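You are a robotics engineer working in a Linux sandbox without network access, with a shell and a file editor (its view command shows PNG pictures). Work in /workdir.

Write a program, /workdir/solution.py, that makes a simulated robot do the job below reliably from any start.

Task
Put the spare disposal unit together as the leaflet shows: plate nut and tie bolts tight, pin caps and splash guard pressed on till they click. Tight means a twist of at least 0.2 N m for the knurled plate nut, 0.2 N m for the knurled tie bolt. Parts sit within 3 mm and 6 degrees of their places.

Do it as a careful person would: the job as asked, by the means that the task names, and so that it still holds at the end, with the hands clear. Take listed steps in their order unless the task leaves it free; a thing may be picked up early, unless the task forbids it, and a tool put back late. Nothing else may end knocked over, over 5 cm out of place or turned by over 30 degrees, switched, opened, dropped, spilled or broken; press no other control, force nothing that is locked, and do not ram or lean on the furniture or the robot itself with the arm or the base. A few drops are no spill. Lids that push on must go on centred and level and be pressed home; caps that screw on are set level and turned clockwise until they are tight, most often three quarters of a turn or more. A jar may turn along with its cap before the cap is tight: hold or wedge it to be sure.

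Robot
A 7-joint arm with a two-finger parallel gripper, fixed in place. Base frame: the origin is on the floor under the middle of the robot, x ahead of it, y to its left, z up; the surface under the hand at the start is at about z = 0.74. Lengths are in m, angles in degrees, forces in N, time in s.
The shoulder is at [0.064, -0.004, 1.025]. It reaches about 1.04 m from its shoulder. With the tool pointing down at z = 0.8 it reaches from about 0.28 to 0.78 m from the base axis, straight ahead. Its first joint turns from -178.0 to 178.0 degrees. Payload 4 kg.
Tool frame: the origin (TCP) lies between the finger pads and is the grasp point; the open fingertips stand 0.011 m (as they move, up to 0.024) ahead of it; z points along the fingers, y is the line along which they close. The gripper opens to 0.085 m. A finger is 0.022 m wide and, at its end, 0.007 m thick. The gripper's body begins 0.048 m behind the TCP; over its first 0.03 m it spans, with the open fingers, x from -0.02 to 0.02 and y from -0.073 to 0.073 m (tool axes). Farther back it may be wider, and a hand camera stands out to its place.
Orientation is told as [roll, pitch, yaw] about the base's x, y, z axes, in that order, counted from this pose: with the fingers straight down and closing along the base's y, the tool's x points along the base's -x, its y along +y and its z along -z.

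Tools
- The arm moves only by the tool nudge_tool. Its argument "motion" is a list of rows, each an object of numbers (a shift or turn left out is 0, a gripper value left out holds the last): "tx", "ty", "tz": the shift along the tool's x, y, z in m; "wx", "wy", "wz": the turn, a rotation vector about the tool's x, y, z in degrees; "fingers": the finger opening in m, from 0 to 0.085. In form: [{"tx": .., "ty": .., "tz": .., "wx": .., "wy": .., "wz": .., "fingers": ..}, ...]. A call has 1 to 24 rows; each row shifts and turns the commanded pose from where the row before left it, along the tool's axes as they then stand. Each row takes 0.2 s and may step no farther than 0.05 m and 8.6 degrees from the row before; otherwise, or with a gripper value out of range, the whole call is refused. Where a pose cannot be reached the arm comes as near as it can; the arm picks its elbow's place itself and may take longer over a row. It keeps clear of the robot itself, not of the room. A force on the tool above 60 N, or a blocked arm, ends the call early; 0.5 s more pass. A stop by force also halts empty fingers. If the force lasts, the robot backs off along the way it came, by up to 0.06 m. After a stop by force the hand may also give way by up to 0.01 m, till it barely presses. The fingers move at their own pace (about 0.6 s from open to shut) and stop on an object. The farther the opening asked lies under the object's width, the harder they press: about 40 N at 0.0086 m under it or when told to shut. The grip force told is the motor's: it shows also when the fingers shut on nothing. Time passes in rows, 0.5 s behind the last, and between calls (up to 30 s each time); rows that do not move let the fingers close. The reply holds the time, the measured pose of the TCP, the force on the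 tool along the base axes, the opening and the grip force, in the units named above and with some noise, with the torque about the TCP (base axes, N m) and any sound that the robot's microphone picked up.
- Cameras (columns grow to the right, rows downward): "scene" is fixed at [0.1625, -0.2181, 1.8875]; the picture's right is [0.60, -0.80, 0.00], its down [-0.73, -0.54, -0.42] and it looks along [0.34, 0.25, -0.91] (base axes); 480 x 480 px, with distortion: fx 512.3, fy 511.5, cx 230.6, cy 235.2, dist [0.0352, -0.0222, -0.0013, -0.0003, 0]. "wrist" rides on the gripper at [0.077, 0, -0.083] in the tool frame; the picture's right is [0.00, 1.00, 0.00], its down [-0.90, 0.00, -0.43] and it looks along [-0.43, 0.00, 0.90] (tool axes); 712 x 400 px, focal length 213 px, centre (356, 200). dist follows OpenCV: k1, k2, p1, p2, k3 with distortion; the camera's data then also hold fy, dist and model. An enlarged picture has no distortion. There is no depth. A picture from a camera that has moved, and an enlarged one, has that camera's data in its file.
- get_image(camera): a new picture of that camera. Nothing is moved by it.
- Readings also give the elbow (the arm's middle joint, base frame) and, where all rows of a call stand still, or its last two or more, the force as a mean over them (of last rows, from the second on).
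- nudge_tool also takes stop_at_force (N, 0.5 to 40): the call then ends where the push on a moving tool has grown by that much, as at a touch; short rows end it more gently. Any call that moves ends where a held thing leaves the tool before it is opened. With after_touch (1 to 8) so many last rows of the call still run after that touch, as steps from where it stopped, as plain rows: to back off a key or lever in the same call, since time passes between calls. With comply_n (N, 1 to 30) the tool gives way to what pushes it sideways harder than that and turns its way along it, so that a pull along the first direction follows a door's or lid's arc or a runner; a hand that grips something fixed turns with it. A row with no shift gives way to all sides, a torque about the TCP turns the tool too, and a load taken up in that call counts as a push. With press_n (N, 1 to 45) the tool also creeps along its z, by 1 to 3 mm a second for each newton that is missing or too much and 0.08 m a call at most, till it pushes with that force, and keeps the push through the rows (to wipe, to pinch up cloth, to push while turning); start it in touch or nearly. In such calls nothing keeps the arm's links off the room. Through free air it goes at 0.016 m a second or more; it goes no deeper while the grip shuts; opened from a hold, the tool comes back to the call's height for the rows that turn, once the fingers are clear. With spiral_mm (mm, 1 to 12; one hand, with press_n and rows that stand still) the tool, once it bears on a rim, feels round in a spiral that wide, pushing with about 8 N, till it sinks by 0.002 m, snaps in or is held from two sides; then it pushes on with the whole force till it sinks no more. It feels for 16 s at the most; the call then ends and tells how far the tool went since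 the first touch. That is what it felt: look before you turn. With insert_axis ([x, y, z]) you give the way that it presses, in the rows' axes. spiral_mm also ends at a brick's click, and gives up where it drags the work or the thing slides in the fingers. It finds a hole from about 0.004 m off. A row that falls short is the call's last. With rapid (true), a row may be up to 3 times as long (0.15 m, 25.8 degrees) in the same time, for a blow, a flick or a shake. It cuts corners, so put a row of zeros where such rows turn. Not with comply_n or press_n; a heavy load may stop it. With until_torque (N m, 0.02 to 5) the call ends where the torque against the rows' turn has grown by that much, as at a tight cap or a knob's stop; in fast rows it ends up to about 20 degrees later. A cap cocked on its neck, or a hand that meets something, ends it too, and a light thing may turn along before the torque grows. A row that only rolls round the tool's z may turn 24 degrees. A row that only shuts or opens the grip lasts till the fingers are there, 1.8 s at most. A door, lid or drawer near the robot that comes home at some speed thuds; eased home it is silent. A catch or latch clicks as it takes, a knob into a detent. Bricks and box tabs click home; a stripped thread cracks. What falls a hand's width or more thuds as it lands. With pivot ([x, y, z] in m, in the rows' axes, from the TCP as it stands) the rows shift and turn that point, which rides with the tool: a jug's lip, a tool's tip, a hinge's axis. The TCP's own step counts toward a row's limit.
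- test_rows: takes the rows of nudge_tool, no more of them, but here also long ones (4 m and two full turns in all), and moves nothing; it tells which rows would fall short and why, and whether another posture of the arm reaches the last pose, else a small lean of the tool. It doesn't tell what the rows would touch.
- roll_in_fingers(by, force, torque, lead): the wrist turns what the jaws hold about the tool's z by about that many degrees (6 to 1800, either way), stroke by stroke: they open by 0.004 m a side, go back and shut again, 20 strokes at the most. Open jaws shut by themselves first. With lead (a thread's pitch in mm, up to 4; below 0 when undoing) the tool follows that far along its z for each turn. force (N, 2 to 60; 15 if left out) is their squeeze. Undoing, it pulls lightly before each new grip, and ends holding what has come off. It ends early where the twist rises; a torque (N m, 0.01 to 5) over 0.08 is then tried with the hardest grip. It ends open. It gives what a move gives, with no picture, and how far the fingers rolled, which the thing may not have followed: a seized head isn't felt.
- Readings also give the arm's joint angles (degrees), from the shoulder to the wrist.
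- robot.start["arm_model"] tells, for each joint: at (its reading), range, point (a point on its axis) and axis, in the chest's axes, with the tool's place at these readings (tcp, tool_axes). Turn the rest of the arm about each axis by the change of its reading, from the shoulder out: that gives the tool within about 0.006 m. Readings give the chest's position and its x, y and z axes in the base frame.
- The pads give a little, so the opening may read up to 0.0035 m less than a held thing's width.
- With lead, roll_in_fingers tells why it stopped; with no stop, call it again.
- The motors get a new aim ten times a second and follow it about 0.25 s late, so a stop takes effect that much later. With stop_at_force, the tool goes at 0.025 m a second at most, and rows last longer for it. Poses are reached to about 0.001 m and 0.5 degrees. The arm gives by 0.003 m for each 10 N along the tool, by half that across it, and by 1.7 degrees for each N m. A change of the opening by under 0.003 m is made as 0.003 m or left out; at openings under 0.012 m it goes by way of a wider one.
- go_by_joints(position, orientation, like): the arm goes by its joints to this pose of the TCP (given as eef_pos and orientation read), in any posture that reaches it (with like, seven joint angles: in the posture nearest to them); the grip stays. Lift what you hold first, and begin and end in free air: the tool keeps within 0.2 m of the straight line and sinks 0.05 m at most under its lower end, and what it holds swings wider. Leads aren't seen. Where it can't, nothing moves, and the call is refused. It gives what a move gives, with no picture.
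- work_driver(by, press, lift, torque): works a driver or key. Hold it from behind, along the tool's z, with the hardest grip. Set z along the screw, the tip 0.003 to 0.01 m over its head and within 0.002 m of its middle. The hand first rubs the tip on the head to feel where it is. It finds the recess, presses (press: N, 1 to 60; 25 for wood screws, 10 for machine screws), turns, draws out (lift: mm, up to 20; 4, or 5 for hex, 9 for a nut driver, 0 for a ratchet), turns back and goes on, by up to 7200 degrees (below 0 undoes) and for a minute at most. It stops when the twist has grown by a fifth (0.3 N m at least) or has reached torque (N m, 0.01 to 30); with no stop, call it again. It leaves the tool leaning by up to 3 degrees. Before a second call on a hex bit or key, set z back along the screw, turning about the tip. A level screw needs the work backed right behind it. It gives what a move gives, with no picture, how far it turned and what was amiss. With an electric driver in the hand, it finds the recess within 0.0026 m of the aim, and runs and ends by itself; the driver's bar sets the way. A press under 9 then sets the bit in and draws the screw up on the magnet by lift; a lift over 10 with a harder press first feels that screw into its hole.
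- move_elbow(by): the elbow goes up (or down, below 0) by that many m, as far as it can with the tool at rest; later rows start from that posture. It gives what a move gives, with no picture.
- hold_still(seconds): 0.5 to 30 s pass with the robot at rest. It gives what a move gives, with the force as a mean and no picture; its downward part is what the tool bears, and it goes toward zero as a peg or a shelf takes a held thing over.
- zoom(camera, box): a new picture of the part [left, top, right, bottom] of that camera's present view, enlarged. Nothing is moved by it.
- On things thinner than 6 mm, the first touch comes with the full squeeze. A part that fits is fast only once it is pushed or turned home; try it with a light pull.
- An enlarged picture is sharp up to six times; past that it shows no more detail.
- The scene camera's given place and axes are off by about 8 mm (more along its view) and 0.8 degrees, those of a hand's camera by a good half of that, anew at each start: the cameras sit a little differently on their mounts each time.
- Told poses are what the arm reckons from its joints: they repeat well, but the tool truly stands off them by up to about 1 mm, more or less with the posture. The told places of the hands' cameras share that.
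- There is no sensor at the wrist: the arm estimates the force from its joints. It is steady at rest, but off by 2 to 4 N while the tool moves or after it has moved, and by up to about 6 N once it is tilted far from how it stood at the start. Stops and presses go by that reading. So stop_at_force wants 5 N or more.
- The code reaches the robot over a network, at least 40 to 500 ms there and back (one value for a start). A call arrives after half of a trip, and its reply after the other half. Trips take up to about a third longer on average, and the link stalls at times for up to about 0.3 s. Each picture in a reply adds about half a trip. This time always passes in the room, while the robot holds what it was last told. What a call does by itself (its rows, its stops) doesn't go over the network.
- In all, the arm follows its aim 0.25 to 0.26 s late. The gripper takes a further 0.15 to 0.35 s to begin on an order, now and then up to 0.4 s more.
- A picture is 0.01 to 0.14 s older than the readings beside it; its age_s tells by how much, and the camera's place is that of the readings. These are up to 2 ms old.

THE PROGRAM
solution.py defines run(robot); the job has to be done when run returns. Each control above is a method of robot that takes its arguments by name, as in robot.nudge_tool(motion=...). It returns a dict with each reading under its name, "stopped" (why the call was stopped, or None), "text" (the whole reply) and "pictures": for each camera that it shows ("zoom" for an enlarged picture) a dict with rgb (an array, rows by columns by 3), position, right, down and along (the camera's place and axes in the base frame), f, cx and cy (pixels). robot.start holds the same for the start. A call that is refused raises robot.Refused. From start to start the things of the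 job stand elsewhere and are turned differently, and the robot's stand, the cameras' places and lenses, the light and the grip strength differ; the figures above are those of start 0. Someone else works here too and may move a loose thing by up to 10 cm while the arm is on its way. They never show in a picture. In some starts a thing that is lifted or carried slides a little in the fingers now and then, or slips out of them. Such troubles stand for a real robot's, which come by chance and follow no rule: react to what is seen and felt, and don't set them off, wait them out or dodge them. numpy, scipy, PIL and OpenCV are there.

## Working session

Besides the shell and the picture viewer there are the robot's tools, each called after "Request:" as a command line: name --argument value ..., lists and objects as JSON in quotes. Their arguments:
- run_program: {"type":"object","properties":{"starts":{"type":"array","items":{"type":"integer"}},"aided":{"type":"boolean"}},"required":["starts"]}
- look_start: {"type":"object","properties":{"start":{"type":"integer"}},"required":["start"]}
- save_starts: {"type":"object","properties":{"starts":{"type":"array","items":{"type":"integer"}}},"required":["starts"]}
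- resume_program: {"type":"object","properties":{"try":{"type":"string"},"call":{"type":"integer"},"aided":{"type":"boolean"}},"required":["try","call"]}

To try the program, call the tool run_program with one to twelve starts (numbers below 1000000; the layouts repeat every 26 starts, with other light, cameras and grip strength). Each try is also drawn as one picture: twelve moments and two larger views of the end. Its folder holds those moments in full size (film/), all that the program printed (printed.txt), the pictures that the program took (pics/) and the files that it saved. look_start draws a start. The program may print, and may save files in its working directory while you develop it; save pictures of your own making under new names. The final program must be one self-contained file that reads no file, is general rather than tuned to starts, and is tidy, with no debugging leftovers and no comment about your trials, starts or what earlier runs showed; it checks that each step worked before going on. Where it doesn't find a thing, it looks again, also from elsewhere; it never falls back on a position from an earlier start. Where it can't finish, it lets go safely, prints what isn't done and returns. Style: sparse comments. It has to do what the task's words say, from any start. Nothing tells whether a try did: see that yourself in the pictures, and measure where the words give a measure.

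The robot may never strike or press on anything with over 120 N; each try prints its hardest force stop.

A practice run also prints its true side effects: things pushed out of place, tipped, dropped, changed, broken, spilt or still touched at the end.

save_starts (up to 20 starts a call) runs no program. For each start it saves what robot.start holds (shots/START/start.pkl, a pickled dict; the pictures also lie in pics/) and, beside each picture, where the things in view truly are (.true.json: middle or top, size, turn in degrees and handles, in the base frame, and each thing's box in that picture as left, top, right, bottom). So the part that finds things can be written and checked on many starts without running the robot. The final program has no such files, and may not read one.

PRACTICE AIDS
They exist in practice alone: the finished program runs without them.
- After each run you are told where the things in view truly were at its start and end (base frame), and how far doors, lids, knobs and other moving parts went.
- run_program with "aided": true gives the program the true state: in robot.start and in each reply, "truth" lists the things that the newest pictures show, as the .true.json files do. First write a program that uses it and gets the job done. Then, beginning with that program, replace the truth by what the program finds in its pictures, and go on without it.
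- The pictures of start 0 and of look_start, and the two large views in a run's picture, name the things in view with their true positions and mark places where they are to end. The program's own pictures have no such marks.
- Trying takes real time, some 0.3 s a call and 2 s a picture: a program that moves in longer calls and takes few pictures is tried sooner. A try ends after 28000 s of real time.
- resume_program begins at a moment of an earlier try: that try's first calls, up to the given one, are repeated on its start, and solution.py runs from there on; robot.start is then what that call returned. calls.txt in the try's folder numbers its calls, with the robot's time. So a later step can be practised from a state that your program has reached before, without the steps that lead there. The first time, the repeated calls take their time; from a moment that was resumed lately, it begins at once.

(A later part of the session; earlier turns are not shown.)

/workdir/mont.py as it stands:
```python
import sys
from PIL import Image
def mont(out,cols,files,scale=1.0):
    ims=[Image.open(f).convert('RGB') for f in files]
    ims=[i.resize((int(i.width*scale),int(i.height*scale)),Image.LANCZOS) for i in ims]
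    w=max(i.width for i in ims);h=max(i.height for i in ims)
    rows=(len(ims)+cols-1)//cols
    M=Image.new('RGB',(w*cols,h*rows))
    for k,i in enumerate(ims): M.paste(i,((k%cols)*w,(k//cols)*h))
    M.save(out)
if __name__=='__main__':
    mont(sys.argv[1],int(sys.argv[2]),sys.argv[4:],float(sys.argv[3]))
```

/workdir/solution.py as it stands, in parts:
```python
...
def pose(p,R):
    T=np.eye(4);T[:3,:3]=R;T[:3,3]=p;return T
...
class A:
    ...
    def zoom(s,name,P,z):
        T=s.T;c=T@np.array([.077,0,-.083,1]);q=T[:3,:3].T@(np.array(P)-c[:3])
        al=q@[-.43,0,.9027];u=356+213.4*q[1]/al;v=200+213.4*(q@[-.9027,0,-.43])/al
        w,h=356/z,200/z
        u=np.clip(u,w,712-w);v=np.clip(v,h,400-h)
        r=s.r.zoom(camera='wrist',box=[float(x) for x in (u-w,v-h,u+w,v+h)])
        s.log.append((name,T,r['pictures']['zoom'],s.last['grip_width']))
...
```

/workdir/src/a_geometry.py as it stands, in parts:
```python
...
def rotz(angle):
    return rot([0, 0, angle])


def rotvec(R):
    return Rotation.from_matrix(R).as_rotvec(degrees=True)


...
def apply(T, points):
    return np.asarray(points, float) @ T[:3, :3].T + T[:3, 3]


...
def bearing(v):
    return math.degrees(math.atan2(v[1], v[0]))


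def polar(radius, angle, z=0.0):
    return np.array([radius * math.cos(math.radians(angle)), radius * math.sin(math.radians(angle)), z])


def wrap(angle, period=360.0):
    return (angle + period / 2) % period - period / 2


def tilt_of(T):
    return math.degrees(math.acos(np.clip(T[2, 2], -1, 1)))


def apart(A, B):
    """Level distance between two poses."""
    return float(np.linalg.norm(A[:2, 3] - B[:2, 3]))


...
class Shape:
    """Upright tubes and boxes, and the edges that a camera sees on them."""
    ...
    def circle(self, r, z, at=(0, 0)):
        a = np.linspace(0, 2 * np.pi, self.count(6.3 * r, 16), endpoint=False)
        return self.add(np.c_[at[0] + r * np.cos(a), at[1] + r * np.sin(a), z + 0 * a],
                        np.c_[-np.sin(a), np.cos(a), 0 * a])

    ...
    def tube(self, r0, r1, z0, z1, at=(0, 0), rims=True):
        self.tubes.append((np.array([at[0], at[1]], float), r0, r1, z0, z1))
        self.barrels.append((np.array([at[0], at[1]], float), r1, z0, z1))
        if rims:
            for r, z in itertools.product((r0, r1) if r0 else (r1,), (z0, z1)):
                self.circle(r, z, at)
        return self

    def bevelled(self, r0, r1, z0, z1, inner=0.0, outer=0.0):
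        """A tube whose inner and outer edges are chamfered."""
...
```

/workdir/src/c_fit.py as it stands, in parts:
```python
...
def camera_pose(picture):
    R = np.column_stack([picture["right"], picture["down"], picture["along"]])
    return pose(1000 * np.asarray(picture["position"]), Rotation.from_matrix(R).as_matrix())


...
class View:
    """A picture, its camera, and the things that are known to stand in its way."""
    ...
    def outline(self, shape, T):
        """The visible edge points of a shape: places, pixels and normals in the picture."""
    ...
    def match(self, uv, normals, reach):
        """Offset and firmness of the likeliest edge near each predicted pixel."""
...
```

View /tmp/a.png

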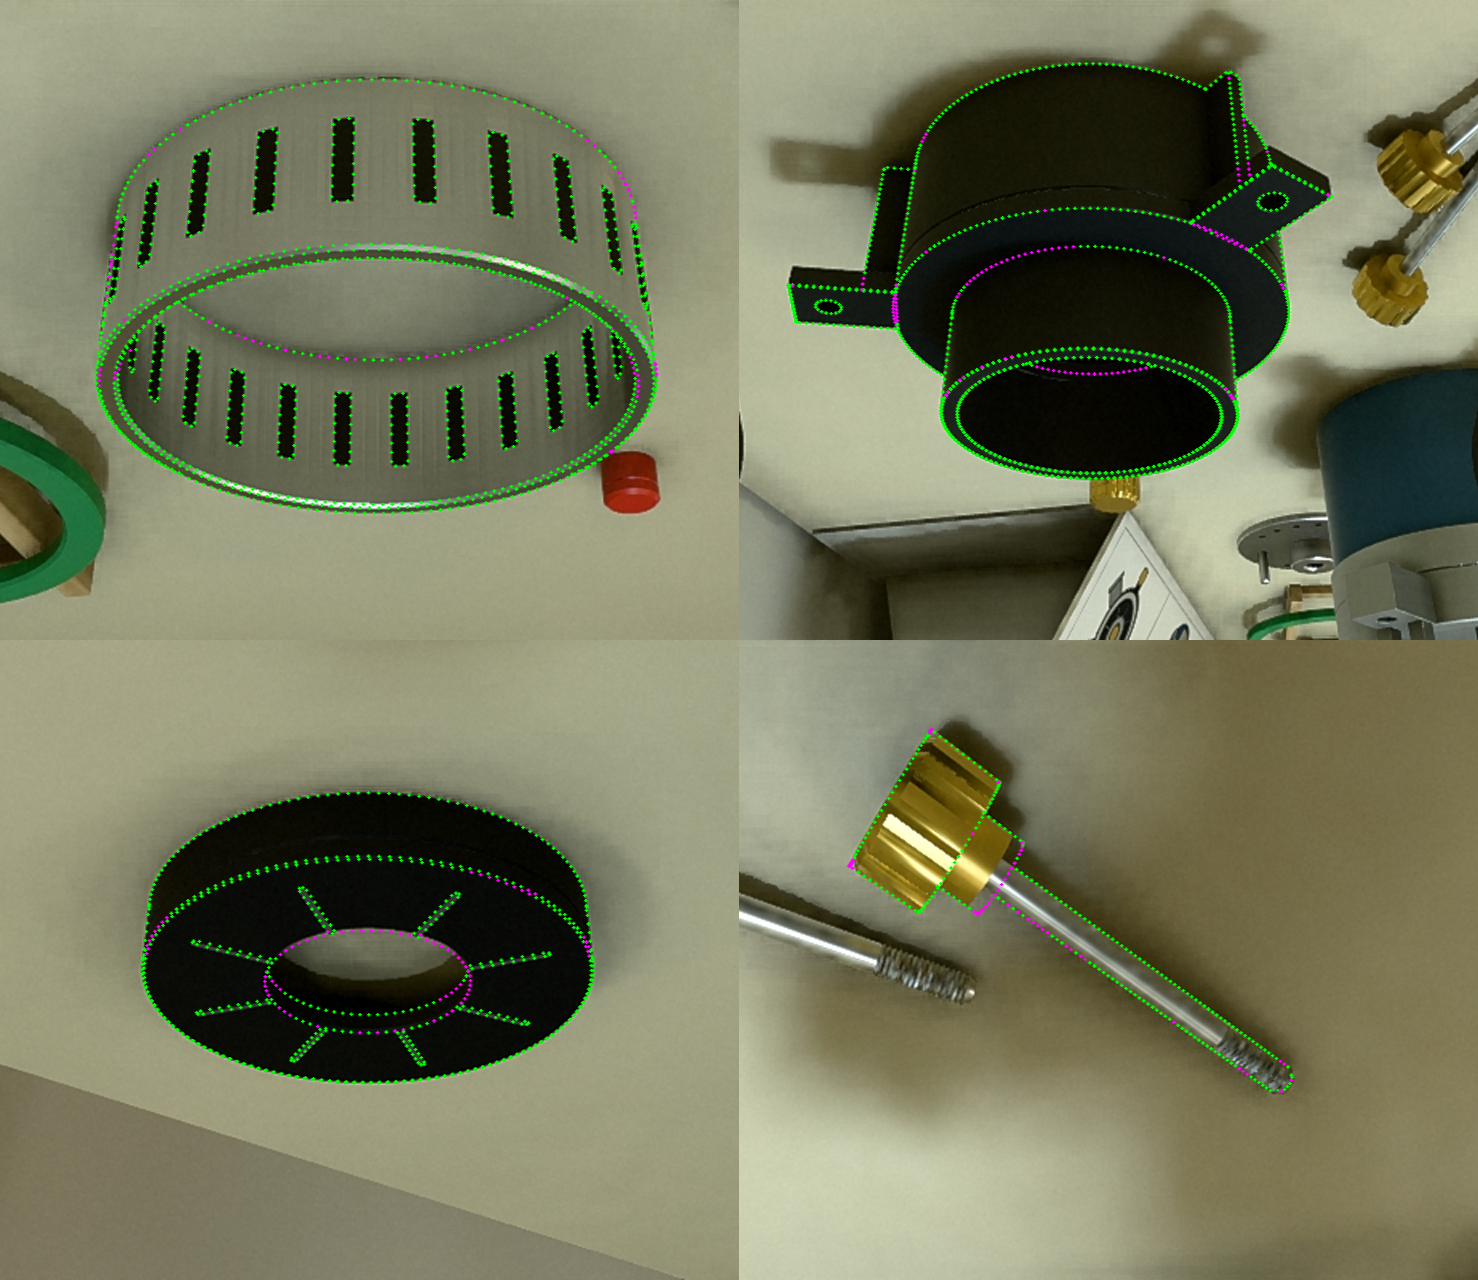

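```bash
cd /workdir; cat > src/b_parts.py <<'E'
# ---------------------------------------------------------------- the parts

TABLE = 740.0
EARS = (30, 150, 270)
EAR_RADIUS = 80.0
PIN_RADIUS = 31.0


def motor_shape():
    s = Shape(2.5).tube(52, 61.6, 0, 103.4, rims=False).tube(53.5, 61.6, 100, 105, rims=False)
    s.tube(0, 60, 0, 86.2, rims=False).box((50, 91), (-17, 17), (52, 86), -30, edges=False)
    s.barrels.clear()
    s.tube(0, 4.95, 86, 121, rims=False)
    s.circle(61.55, 105).circle(53.47, 105).circle(52, 103.35).circle(52, 86.35).circle(4, 122)
    for ear in EARS:
        R = rotz(ear)
        s.box((61, 88.9), (-9.85, 9.85), (88.1, 105), ear).circle(3.7, 105, polar(EAR_RADIUS, ear))
        for side in (1, -1):
            s.box((64.75, 72), sorted((3.75 * side, 9.85 * side)), (105, 119), ear, edges=False)
            s.box((64.75, 72), sorted((6.2 * side, 9.85 * side)), (105, 123.8), ear, edges=False)
            prong = [(3.75 * side, 105), (3.75 * side, 119), (6.2 * side, 123.8), (9.85 * side, 123.8),
                     (9.85 * side, 105)]
            for a, b in zip(prong, prong[1:]):
                s.line(R @ (64.75, *a), R @ (72, *a))
                for x in (64.75, 72):
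                    s.line(R @ (x, *a), R @ (x, *b))
    return s


def plate_shape():
    s = Shape(2.0).tube(5.3, 44.7, 0, 4, rims=False).tube(6.2, 14, 3, 15, rims=False)
    s.circle(44.7, 0.3).circle(44.6, 4).circle(14, 4).circle(13.9, 15).circle(6.25, 15)
    for side in (0, 180):
        s.tube(0, 2.95, 4, 21.2, polar(PIN_RADIUS, side), rims=False).circle(2.15, 22, polar(PIN_RADIUS, side))
        for dot in range(50, 131, 20):
            s.circle(2, 4, polar(36.1, side + dot))
    return s


def slotted_shape():
    s = Shape(2.5).bevelled(47.5, 51.45, 0, 35, 0.6, 0.6)
    s.spacing = 5.0
    for slot, r in itertools.product(range(0, 360, 15), (47.3, 51.55)):
        corners = [rotz(slot) @ (r, y, z) for y, z in ((-1.8, 9), (1.8, 9), (1.8, 26), (-1.8, 26), (-1.8, 9))]
        for a, b in zip(corners, corners[1:]):
            s.line(a, b)
    return s


def hopper_shape():
    s = Shape(2.5).tube(52.3, 60.75, 0, 50, rims=False).tube(38.2, 60.75, 48, 54, rims=False)
    s.tube(38.2, 42.95, 53, 85.7, rims=False)
    s.circle(60.75, 0.2).circle(60.75, 54).circle(42.95, 54).circle(42.85, 85.7).circle(38.2, 85.7)
    for ear in EARS:
        s.box((59.7, 90.85), (-10.7, 10.7), (48, 54), ear).circle(3.85, 54, polar(EAR_RADIUS, ear))
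        s.box((60, 71), (-2.7, 2.7), (0, 48), ear)
    return s


def guard_shape():
    s = Shape(2.5).tube(43.3, 48.45, 0.3, 15.6, rims=False).tube(21, 48, 11, 16, rims=False)
    s.barrels.pop()
    s.circle(48.45, 0.3).circle(48.45, 15.6).circle(21, 16).circle(21, 11)
    for slit, y in itertools.product(range(0, 360, 45), (-0.7, 0.7)):
        s.line(rotz(slit) @ (23, y, 16), rotz(slit) @ (40, y, 16))
    return s


def bolt_shape():
    s = Shape(1.5).tube(0, 3, 1, 68, rims=False).circle(2, 0).circle(3, 1).tube(0, 7, 68, 74)
    return s.tube(0, 12.35, 74, 86.7).tube(0, 11, 80, 88, rims=False).circle(11, 88)


def block_shape():
    s = Shape(3.0).box((-85, 85), (-25, 25), (0, 40))
    for x in (-60, 0, 60):
        s.circle(3.7, 40, (x, 0))
    return s


SHAPES = {
    "motor": motor_shape(),
    "seal": Shape(1.2).bevelled(5.35, 15, 0, 8, 1, 0.6),
    "plate": plate_shape(),
    "nut": Shape(1.0).tube(0, 12.9, 0, 17.5).tube(0, 10.9, 10, 20, rims=False).circle(10.9, 20),
    "lug": Shape(1.0).box((-6.45, 6.45), (-13.4, 13.4), (0.1, 9.85)).circle(3.5, 9.85),
    "cap": Shape(0.8).bevelled(0, 7, 0, 11, 0, 0.9),
    "ring": slotted_shape(),
    "gasket": Shape(2.5).tube(52, 62, 0.5, 5.2),
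    "hopper": hopper_shape(),
    "bolt": bolt_shape(),
    "mount": Shape(2.5).bevelled(43.65, 55.6, 0, 9, 1, 0),
    "guard": guard_shape(),
    "block": block_shape(),
}


# ---------------------------------------------------------------- the hand

MOUNT = pose([76.9, 0, -82.9], rot([-20, -20, 88.37]))


def finger_tip(opening):
    """How far the fingertips stand ahead of the TCP; they swing on links."""
    return math.sqrt(57.5 ** 2 - (opening / 2 - 5.7) ** 2) - 33.1


def finger_shape(opening):
    s, y, tip = Shape(3.0), opening / 2, finger_tip(opening)
    for side in (0, 180):
        s.box((-11, 11), (y, y + 8), (tip - 38, tip), side, edges=False)
        s.box((-8, 8), (y + 4, y + 15), (tip - 38, tip - 4), side, edges=False)
        s.box((-20, 20), (y + 2, y + 34), (tip - 90, tip - 38), side, edges=False)
    return s


E
cat >> src/c_fit.py <<'E'
def nudged(T, step, pivot):
    """T shifted by step[:3] and turned by step[3:] about the pivot."""
    R = rot(step[3:])
    return pose(pivot + step[:3] - R @ pivot, R) @ T


def edge_equations(view, shape, T, reach):
    """Edge points, their slopes, how far off they are seen, and their weights."""
    points, uv, normals = view.outline(shape, T)
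    if len(points) < 8:
        return points[:0], points[:0], np.zeros(0), np.zeros(0)
    offsets, firm = view.match(uv, normals, reach)
    weights = firm / (1 + (3 * offsets / reach) ** 2) ** 2 * min(1.0, 100 / len(points))
    return points, view.slopes(points, normals), offsets, weights


def agreement(view, shape, T, within=1.5):
    """The share of a shape's visible edges that show in the picture."""
    _, uv, normals = view.outline(shape, T)
    if len(uv) < 12:
        return 0.0
    offsets, firm = view.match(uv, normals, math.ceil(within))
    return float(np.mean(firm * (np.abs(offsets) < within)))


def fit(views, shape, T, sigma, reaches=(6, 4, 3, 2, 2), axes=np.eye(3), pivot=None):
    """Pulls a pose onto the edges; sigma tells how freely it shifts and turns along the axes."""
    pivot = T[:3, 3] if pivot is None else pivot
    stiffness = np.diag(1 / np.square(np.maximum(sigma, 1e-4)))
    total = np.zeros(6)
    for reach in reaches:
        H, g = stiffness.copy(), -stiffness @ total
        for view in views:
            points, slopes, offsets, weights = edge_equations(view, shape, T, reach)
            J = np.c_[slopes @ axes, np.radians(np.cross(points - pivot, slopes)) @ axes]
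            H += J.T @ (J * weights[:, None])
            g += J.T @ (weights * offsets)
        step = np.linalg.solve(H, g)
        total += step
        T = nudged(T, np.r_[axes @ step[:3], axes @ step[3:]], pivot)
        pivot = pivot + axes @ step[:3]
    return T


def solve_mount(views, sightings):
    """The hand camera's true offset and a fixed thing's pose, from where each view saw that thing."""
    correction, T = np.eye(4), sightings[0]
    marks = np.array([polar(60, a, 105) for a in EARS])
    seen = [apply(inv(v.camera) @ S, marks) for v, S in zip(views, sightings)]
    T = pose([*T[:2, 3], TABLE], rotz(bearing(T[:, 0])))
    stiffness = np.diag(1 / np.square([5, 5, 5, 0.6, 0.6, 0.6, 50, 50, 3, 1e-3, 1e-3, 20]))
    for reach in (0, 0, 0, 6, 4, 3, 2, 2, 2):
        H = stiffness.copy()
        g = -stiffness @ np.r_[correction[:3, 3], rotvec(correction[:3, :3]), 0, 0, T[2, 3] - TABLE, 0, 0, 0]
        for view, local in zip(views, seen):
            view.camera = view.told @ correction
            if reach:
                points, slopes, offsets, weights = edge_equations(view, SHAPES["motor"], T, reach)
            else:
                points, slopes = np.repeat(apply(T, marks), 3, axis=0), np.tile(np.eye(3), (3, 1))
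                offsets, weights = (apply(view.camera, local) - apply(T, marks)).ravel(), np.ones(9)
            R, eye = view.camera[:3, :3], view.camera[:3, 3]
            J = np.c_[-slopes @ R, -np.radians(np.cross(points - eye, slopes)) @ R,
                      slopes, np.radians(np.cross(points - T[:3, 3], slopes))]
            Hv, gv = J.T @ (J * weights[:, None]), J.T @ (weights * offsets)
            # Each view may be off by itself, as the arm's reckoning is.
            own = Hv[:, :6] @ np.linalg.inv(Hv[:6, :6] + np.diag(1 / np.square([0.25] * 3 + [0.05] * 3)))
            H += Hv - own @ Hv[:6]
            g += gv - own @ gv[:6]
        step = np.linalg.solve(H, g)
        correction = correction @ pose(step[:3], rot(step[3:6]))
        T = nudged(T, step[6:], T[:3, 3])
    for view in views:
        view.camera = view.told @ correction
    return correction, T


E
cat > src/e_arm.py <<'E'
# ---------------------------------------------------------------- the arm

class Trouble(Exception):
    """A step did not work out."""


def between(A, B, share):
    turn = rotvec(A[:3, :3].T @ B[:3, :3])
    return pose(A[:3, 3] + share * (B[:3, 3] - A[:3, 3]), A[:3, :3] @ rot(share * turn))


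def gap(A, B):
    return np.linalg.norm(B[:3, 3] - A[:3, 3]), np.linalg.norm(rotvec(A[:3, :3].T @ B[:3, :3]))


class Arm:
    def __init__(self, robot):
        self.robot, self.reply = robot, robot.start
        self.aim = self.tool
        model = robot.start["arm_model"]
        points = 1000 * (np.array(model["point"] + [model["tcp"]]) + robot.start["chest position"])
        self.shoulder = np.r_[points[0, :2], points[1, 2]]
        self.upper, self.fore, self.hand = (np.linalg.norm(points[i + 2] - points[i]) for i in (1, 3, 5))

    @property
    def tool(self):
        R = Rotation.from_euler("xyz", self.reply["orientation"], degrees=True).as_matrix()
        return pose(1000 * np.array(self.reply["eef_pos"]), R @ DOWN)

    @property
    def opening(self):
        return 1000 * self.reply["grip_width"]

    def joints(self, T):
        """Angles of the joints 1, 2, 4, 5, 6 and 7 with the elbow up, or None out of reach."""
        wrist = T[:3, 3] - self.hand * T[:3, 2] - self.shoulder
        cosine = (wrist @ wrist - self.upper ** 2 - self.fore ** 2) / (2 * self.upper * self.fore)
        if abs(cosine) > 1:
            return None
        bend = math.acos(cosine)
        lift = math.atan2(math.hypot(*wrist[:2]), wrist[2]) - math.atan2(self.fore * math.sin(bend),
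                                                                         self.upper + self.fore * cosine)
        R = (rotz(bearing(wrist)) @ rot([0, math.degrees(lift + bend), 0])).T @ T[:3, :3]
        return np.array([bearing(wrist), math.degrees(lift), math.degrees(bend), -bearing(R[:, 2]), tilt_of(R),
                         wrap(180 - bearing([-R[2, 0], R[2, 1]]))])

    def forward(self, q):
        upper = rotz(q[0]) @ rot([0, q[1], 0])
        fore = upper @ rot([0, q[2], 0])
        R = fore @ rotz(-q[3]) @ rot([0, q[4], 0]) @ rotz(180 - q[5])
        return pose(self.shoulder + self.upper * upper[:, 2] + self.fore * fore[:, 2] + self.hand * R[:, 2], R)

    def room(self, T):
        """Degrees left before a joint nears its end or the arm a stretched posture."""
        q = self.joints(T)
        if q is None:
            return -99.0
        return min(q[2] - 15, 141 - q[2], 125 - abs(q[3]), q[4] - 12, 113 - q[4], 165 - abs(q[5]))

    def call(self, name, **arguments):
        self.reply = getattr(self.robot, name)(**arguments)
        return self.reply

    def rows(self, poses, fingers=None):
        rows, last = [], self.aim
        for T in poses:
            step = inv(last) @ T
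            values = np.r_[step[:3, 3] / 1000, rotvec(step[:3, :3])].tolist()
            rows.append(dict(zip(("tx", "ty", "tz", "wx", "wy", "wz"), values)))
            if fingers is not None:
                rows[-1]["fingers"] = float(np.clip(fingers, 0, 85)) / 1000
            last = T
        return rows

    def line(self, goal, stride=45.0, start=None):
        start = self.aim if start is None else start
        length, angle = gap(start, goal)
        n = int(max(length / stride, angle / 8)) + 1
        return [between(start, goal, (i + 1) / n) for i in range(n)]

    def swing(self, start, goal):
        """Poses along an even turn of the joints."""
        a, b = self.joints(start), self.joints(goal)
        fine = [self.forward(a + (b - a) * s) for s in np.linspace(0, 1, 13)]
        n = int(12 * max(max(d / 44, t / 7.8) for d, t in map(gap, fine, fine[1:]))) + 1
        return [self.forward(a + (b - a) * (i + 1) / n) for i in range(n)]

    def follow(self, poses, fingers=None, rest=0):
        """Moves through free air."""
        poses = list(poses) + [poses[-1]] * rest
        for i in range(0, len(poses), 24):
            self.call("nudge_tool", motion=self.rows(poses[i:i + 24], fingers))
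            if self.reply["stopped"]:
                self.aim = self.tool
                raise Trouble("a move was stopped: %s" % self.reply["stopped"])
            self.aim = poses[i:i + 24][-1]
        length, angle = gap(self.aim, self.tool)
        self.aim = between(self.aim, self.tool, 1.0 if length > 1.3 or angle > 0.6 else 0.3)

    def move(self, goal, stride=45.0, **options):
        self.follow(self.line(goal, stride), **options)

    def feel(self, poses, **options):
        """Moves in touch with something; tells whether the move was cut short."""
        self.call("nudge_tool", motion=self.rows(poses), **options)
        self.aim = poses[-1] if not self.reply["stopped"] and "press_n" not in options else self.tool
        return self.reply["stopped"]

    def grip(self, opening):
        self.call("nudge_tool", motion=self.rows([self.aim], opening))

    def raise_elbow(self):
        if abs(self.reply["joint angles"][2]) > 12:
            try:
                self.call("move_elbow", by=0.15)
            except self.robot.Refused:
                pass


class HandCamera:
    def __init__(self, arm):
        self.arm = arm
        self.lens = arm.robot.start["pictures"]["wrist"]
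        self.correction = np.eye(4)
        self.offsets = []

    def look(self, points=None, box=None, most=6.0):
        """An enlarged picture that holds these points, or that box."""
        tool, size = self.arm.tool, np.array(self.lens["rgb"].shape[1::-1], float)
        if box is None:
            q = apply(inv(tool @ MOUNT @ self.correction), points)
            uv = self.lens["f"] * q[:, :2] / np.maximum(q[:, 2:], 10) + [self.lens["cx"], self.lens["cy"]]
            low, high = uv.min(0).clip(0, size), uv.max(0).clip(0, size)
            half = size / 2 * np.clip(((high - low) / size).max(), 1 / most, 0.85)
            middle = np.clip((low + high) / 2, half, size - half)
            box = np.r_[middle - half, middle + half].tolist()
        picture = dict(self.arm.robot.zoom(camera="wrist", box=box)["pictures"]["zoom"])
        # The camera's place and the tool's are told from origins that lie slightly apart.
        self.offsets.append((tool @ MOUNT)[:3, 3] / 1000 - picture["position"])
        picture["position"] = picture["position"] + np.median(self.offsets, axis=0)
        tool = camera_pose(picture) @ inv(MOUNT)
        return View(picture, self.correction, tool, [(finger_shape(self.arm.opening), tool, 0.6)])


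E
cat > dev/build.sh <<'E'
#!/bin/sh
# build.sh [extra dev file]
cd /workdir; cat src/*.py $@ > solution.py
E
chmod +x dev/build.sh
cat > dev/x_survey.py <<'E'
import pickle,time
def run(robot):
    arm=Arm(robot);cam=HandCamera(arm);out=open('out.txt','w');log=[]
    def P(*a): print(*a,file=out,flush=True)
    sc=robot.start['pictures']['scene']
    mid=1000*(sc['position']+sc['along']*(0.74-sc['position'][2])/sc['along'][2])
    az=bearing(mid-arm.shoulder)
    def go(G):
        arm.follow(arm.swing(arm.aim,G),rest=1);P(arm.reply['clock'],arm.reply['joint angles'],np.round(arm.joints(G),1),np.round(gap(G,arm.tool),2))
        arm.raise_elbow();P('   ',arm.reply['clock'],arm.reply['joint angles'],np.round(gap(G,arm.tool),2),arm.reply['stopped'])
    def keep(tag,v): log.append((tag,dict(rgb=v.rgb,f=v.f,cx=v.centre[0]+.5,cy=v.centre[1]+.5,position=v.told[:3,3]/1000,right=v.told[:3,0],down=v.told[:3,1],along=v.told[:3,2])))
    side=1 if arm.joints(arm.aim)[5]>0 else -1
    order=[-60,-36,-12,12,36,60]
    if bearing(arm.aim[:3,3]-arm.shoulder)>az: order=order[::-1]
    for d in order:
        R=rotz(az+d-90*side)@DOWN@rot([0,10,0])
        c=np.r_[(arm.shoulder+polar(500,az+d))[:2],1190]
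        go(pose(c-R@MOUNT[:3,3],R))
        keep('survey',cam.look(box=[170,38,542,247]))
    pickle.dump((log,mid,robot.start['truth']),open('log.pkl','wb'))
E
dev/build.sh dev/x_survey.py
```

```text
(no output)
```

Request:
run_program --starts '[2]' --aided true

```text
start 2: the program ran to its end; ended at 16 s after 15 calls; force stops 0; side effects: none; picture: runs/006_start2/film.png
truly, at the start (base frame, m): shaft seal middle [0.5, 0.37, 0.744], turned -166.0 degrees; turning plate middle [0.602, 0.393, 0.751], turned 68.0 degrees; swivel lug middle [0.497, 0.51, 0.745], turned 12.0 degrees; swivel lug middle [0.57, 0.294, 0.745], turned 169.0 degrees; slotted ring middle [0.612, 0.589, 0.757], turned -117.0 degrees; green gasket middle [0.76, 0.44, 0.755], turned -90.0 degrees; black hopper middle [0.887, -0.046, 0.783], turned 59.0 degrees; mounting ring middle [0.552, -0.266, 0.744], turned -3.0 degrees; knurled plate nut middle [0.66, 0.023, 0.75], turned 74.0 degrees; splash guard middle [0.691, -0.313, 0.748], turned -16.0 degrees; red pin cap middle [0.519, 0.116, 0.745], turned -44.0 degrees; red pin cap middle [0.516, 0.424, 0.745], turned -106.0 degrees; knurled tie bolt middle [0.675, -0.049, 0.748], turned 65.0 degrees; knurled tie bolt middle [0.509, 0.261, 0.748], turned -166.0 degrees; knurled tie bolt middle [0.702, -0.187, 0.748], turned 43.0 degrees; bolt block middle [0.53, -0.05, 0.76], turned -90.0 degrees
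truly, at the end (base frame, m): shaft seal middle [0.5, 0.37, 0.744], turned -166.0 degrees; turning plate middle [0.602, 0.393, 0.751], turned 68.0 degrees; swivel lug middle [0.497, 0.51, 0.745], turned 12.0 degrees; swivel lug middle [0.57, 0.294, 0.745], turned 169.0 degrees; slotted ring middle [0.612, 0.589, 0.757], turned -117.0 degrees; green gasket middle [0.76, 0.44, 0.755], turned -90.0 degrees; black hopper middle [0.887, -0.046, 0.783], turned 59.0 degrees; mounting ring middle [0.552, -0.266, 0.744], turned -3.0 degrees; knurled plate nut middle [0.66, 0.023, 0.75], turned 74.0 degrees; splash guard middle [0.691, -0.313, 0.748], turned -16.0 degrees; red pin cap middle [0.519, 0.116, 0.745], turned -44.0 degrees; red pin cap middle [0.516, 0.424, 0.745], turned -106.0 degrees; knurled tie bolt middle [0.675, -0.049, 0.748], turned 65.0 degrees; knurled tie bolt middle [0.509, 0.261, 0.748], turned -166.0 degrees; knurled tie bolt middle [0.702, -0.187, 0.748], turned 43.0 degrees
```

```bash
cd /workdir; cat runs/006_start2/out.txt; python3 mont.py /tmp/a.png 2 0.9 runs/006_start2/pics/*zoom.png
```

```text
2.0 [-29.8, 28.2, 12.3, 61.4, 4.1, 92.4, -98.4] [ -36.2   28.2   61.     9.8   93.  -102.6] [0.59 0.03]
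    2.9 [-29.8, 28.2, 12.3, 61.4, 4.1, 92.4, -98.4] [0.52 0.15] None
4.8 [-10.3, 28.0, 3.8, 61.4, 8.1, 92.6, -101.4] [ -12.2   28.2   61.     9.8   93.  -102.6] [0.52 0.14]
    4.8 [-10.3, 28.0, 3.8, 61.4, 8.1, 92.6, -101.4] [0.52 0.14] None
6.9 [10.4, 28.2, -2.6, 61.1, 11.0, 93.0, -103.7] [  11.8   28.2   61.     9.8   93.  -102.6] [0.85 0.26]
    6.9 [10.4, 28.2, -2.6, 61.1, 11.0, 93.0, -103.7] [0.85 0.26] None
9.0 [29.7, 28.7, -11.3, 60.9, 15.1, 93.7, -106.4] [  35.8   28.2   61.     9.8   93.  -102.6] [0.76 0.16]
    9.0 [29.7, 28.7, -11.3, 60.9, 15.1, 93.7, -106.4] [0.76 0.16] None
11.0 [49.4, 29.6, -19.9, 60.5, 19.2, 94.7, -109.2] [  59.8   28.2   61.     9.8   93.  -102.6] [0.66 0.12]
    11.9 [49.3, 29.6, -19.9, 60.5, 19.1, 94.7, -109.2] [0.7  0.03] None
14.0 [70.4, 30.0, -25.5, 60.9, 21.7, 95.0, -111.1] [  83.8   28.2   61.     9.8   93.  -102.6] [1.26 0.31]
    15.4 [76.9, 28.6, -12.8, 61.1, 15.6, 93.6, -106.9] [1.22 0.22] None
```

View /tmp/a.png

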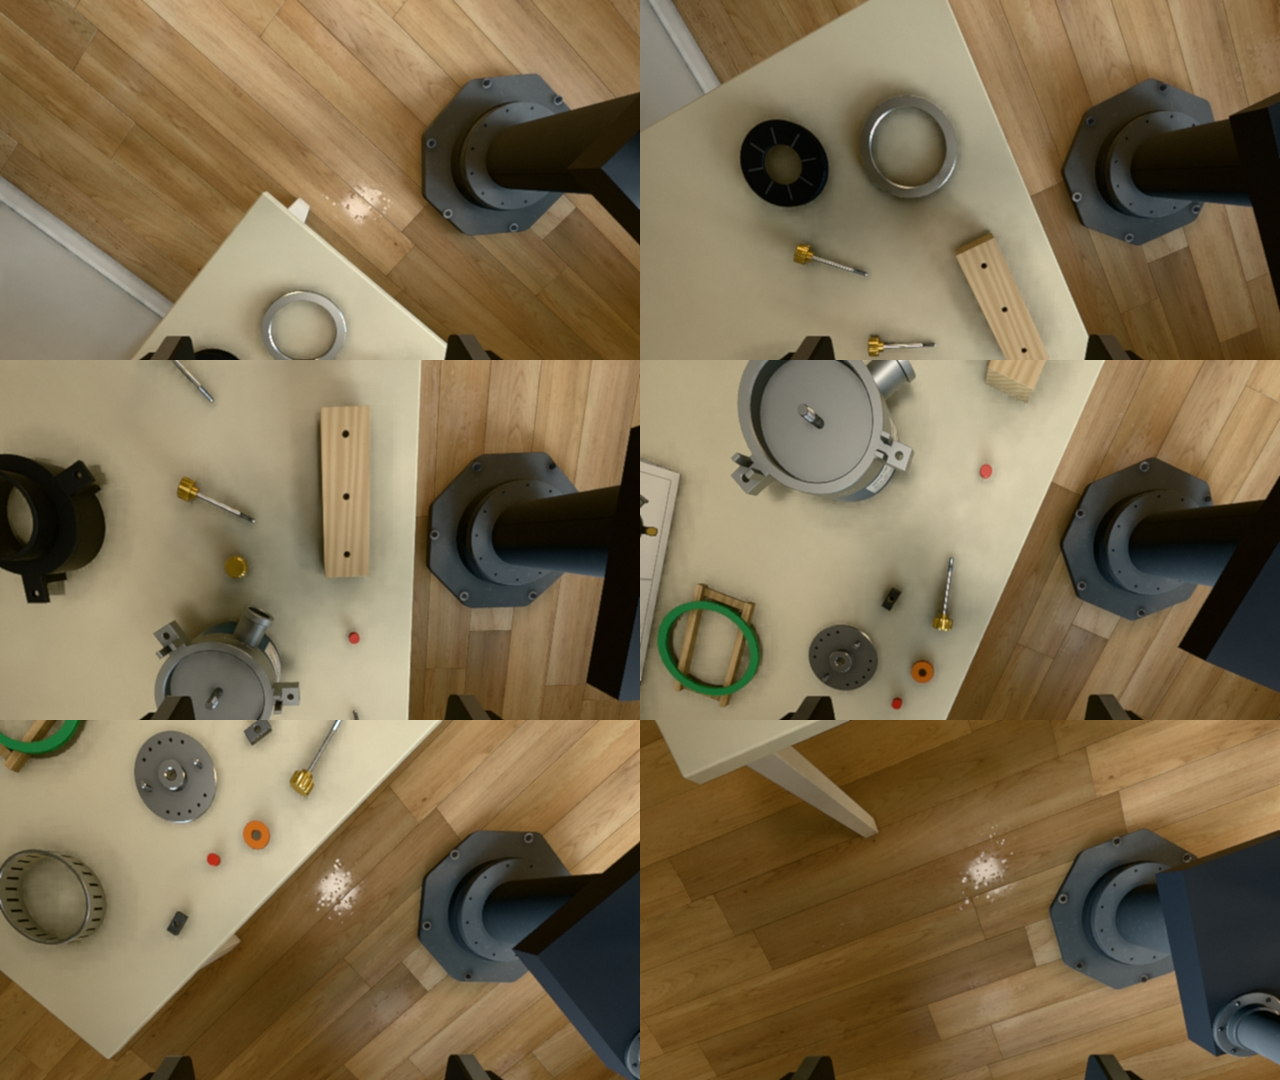

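```bash
cd /workdir; sed -i 's/order=\[-60,-36,-12,12,36,60\]/order=[-60,-40,-20,0,20,40,60]/; s/polar(500,az+d)/polar(np.clip(np.linalg.norm((mid-arm.shoulder)[:2]),420,600),az+d)/; /arm.raise_elbow/d; s/,1190\]/,1170]/' dev/x_survey.py; dev/build.sh dev/x_survey.py
```

```text
(no output)
```

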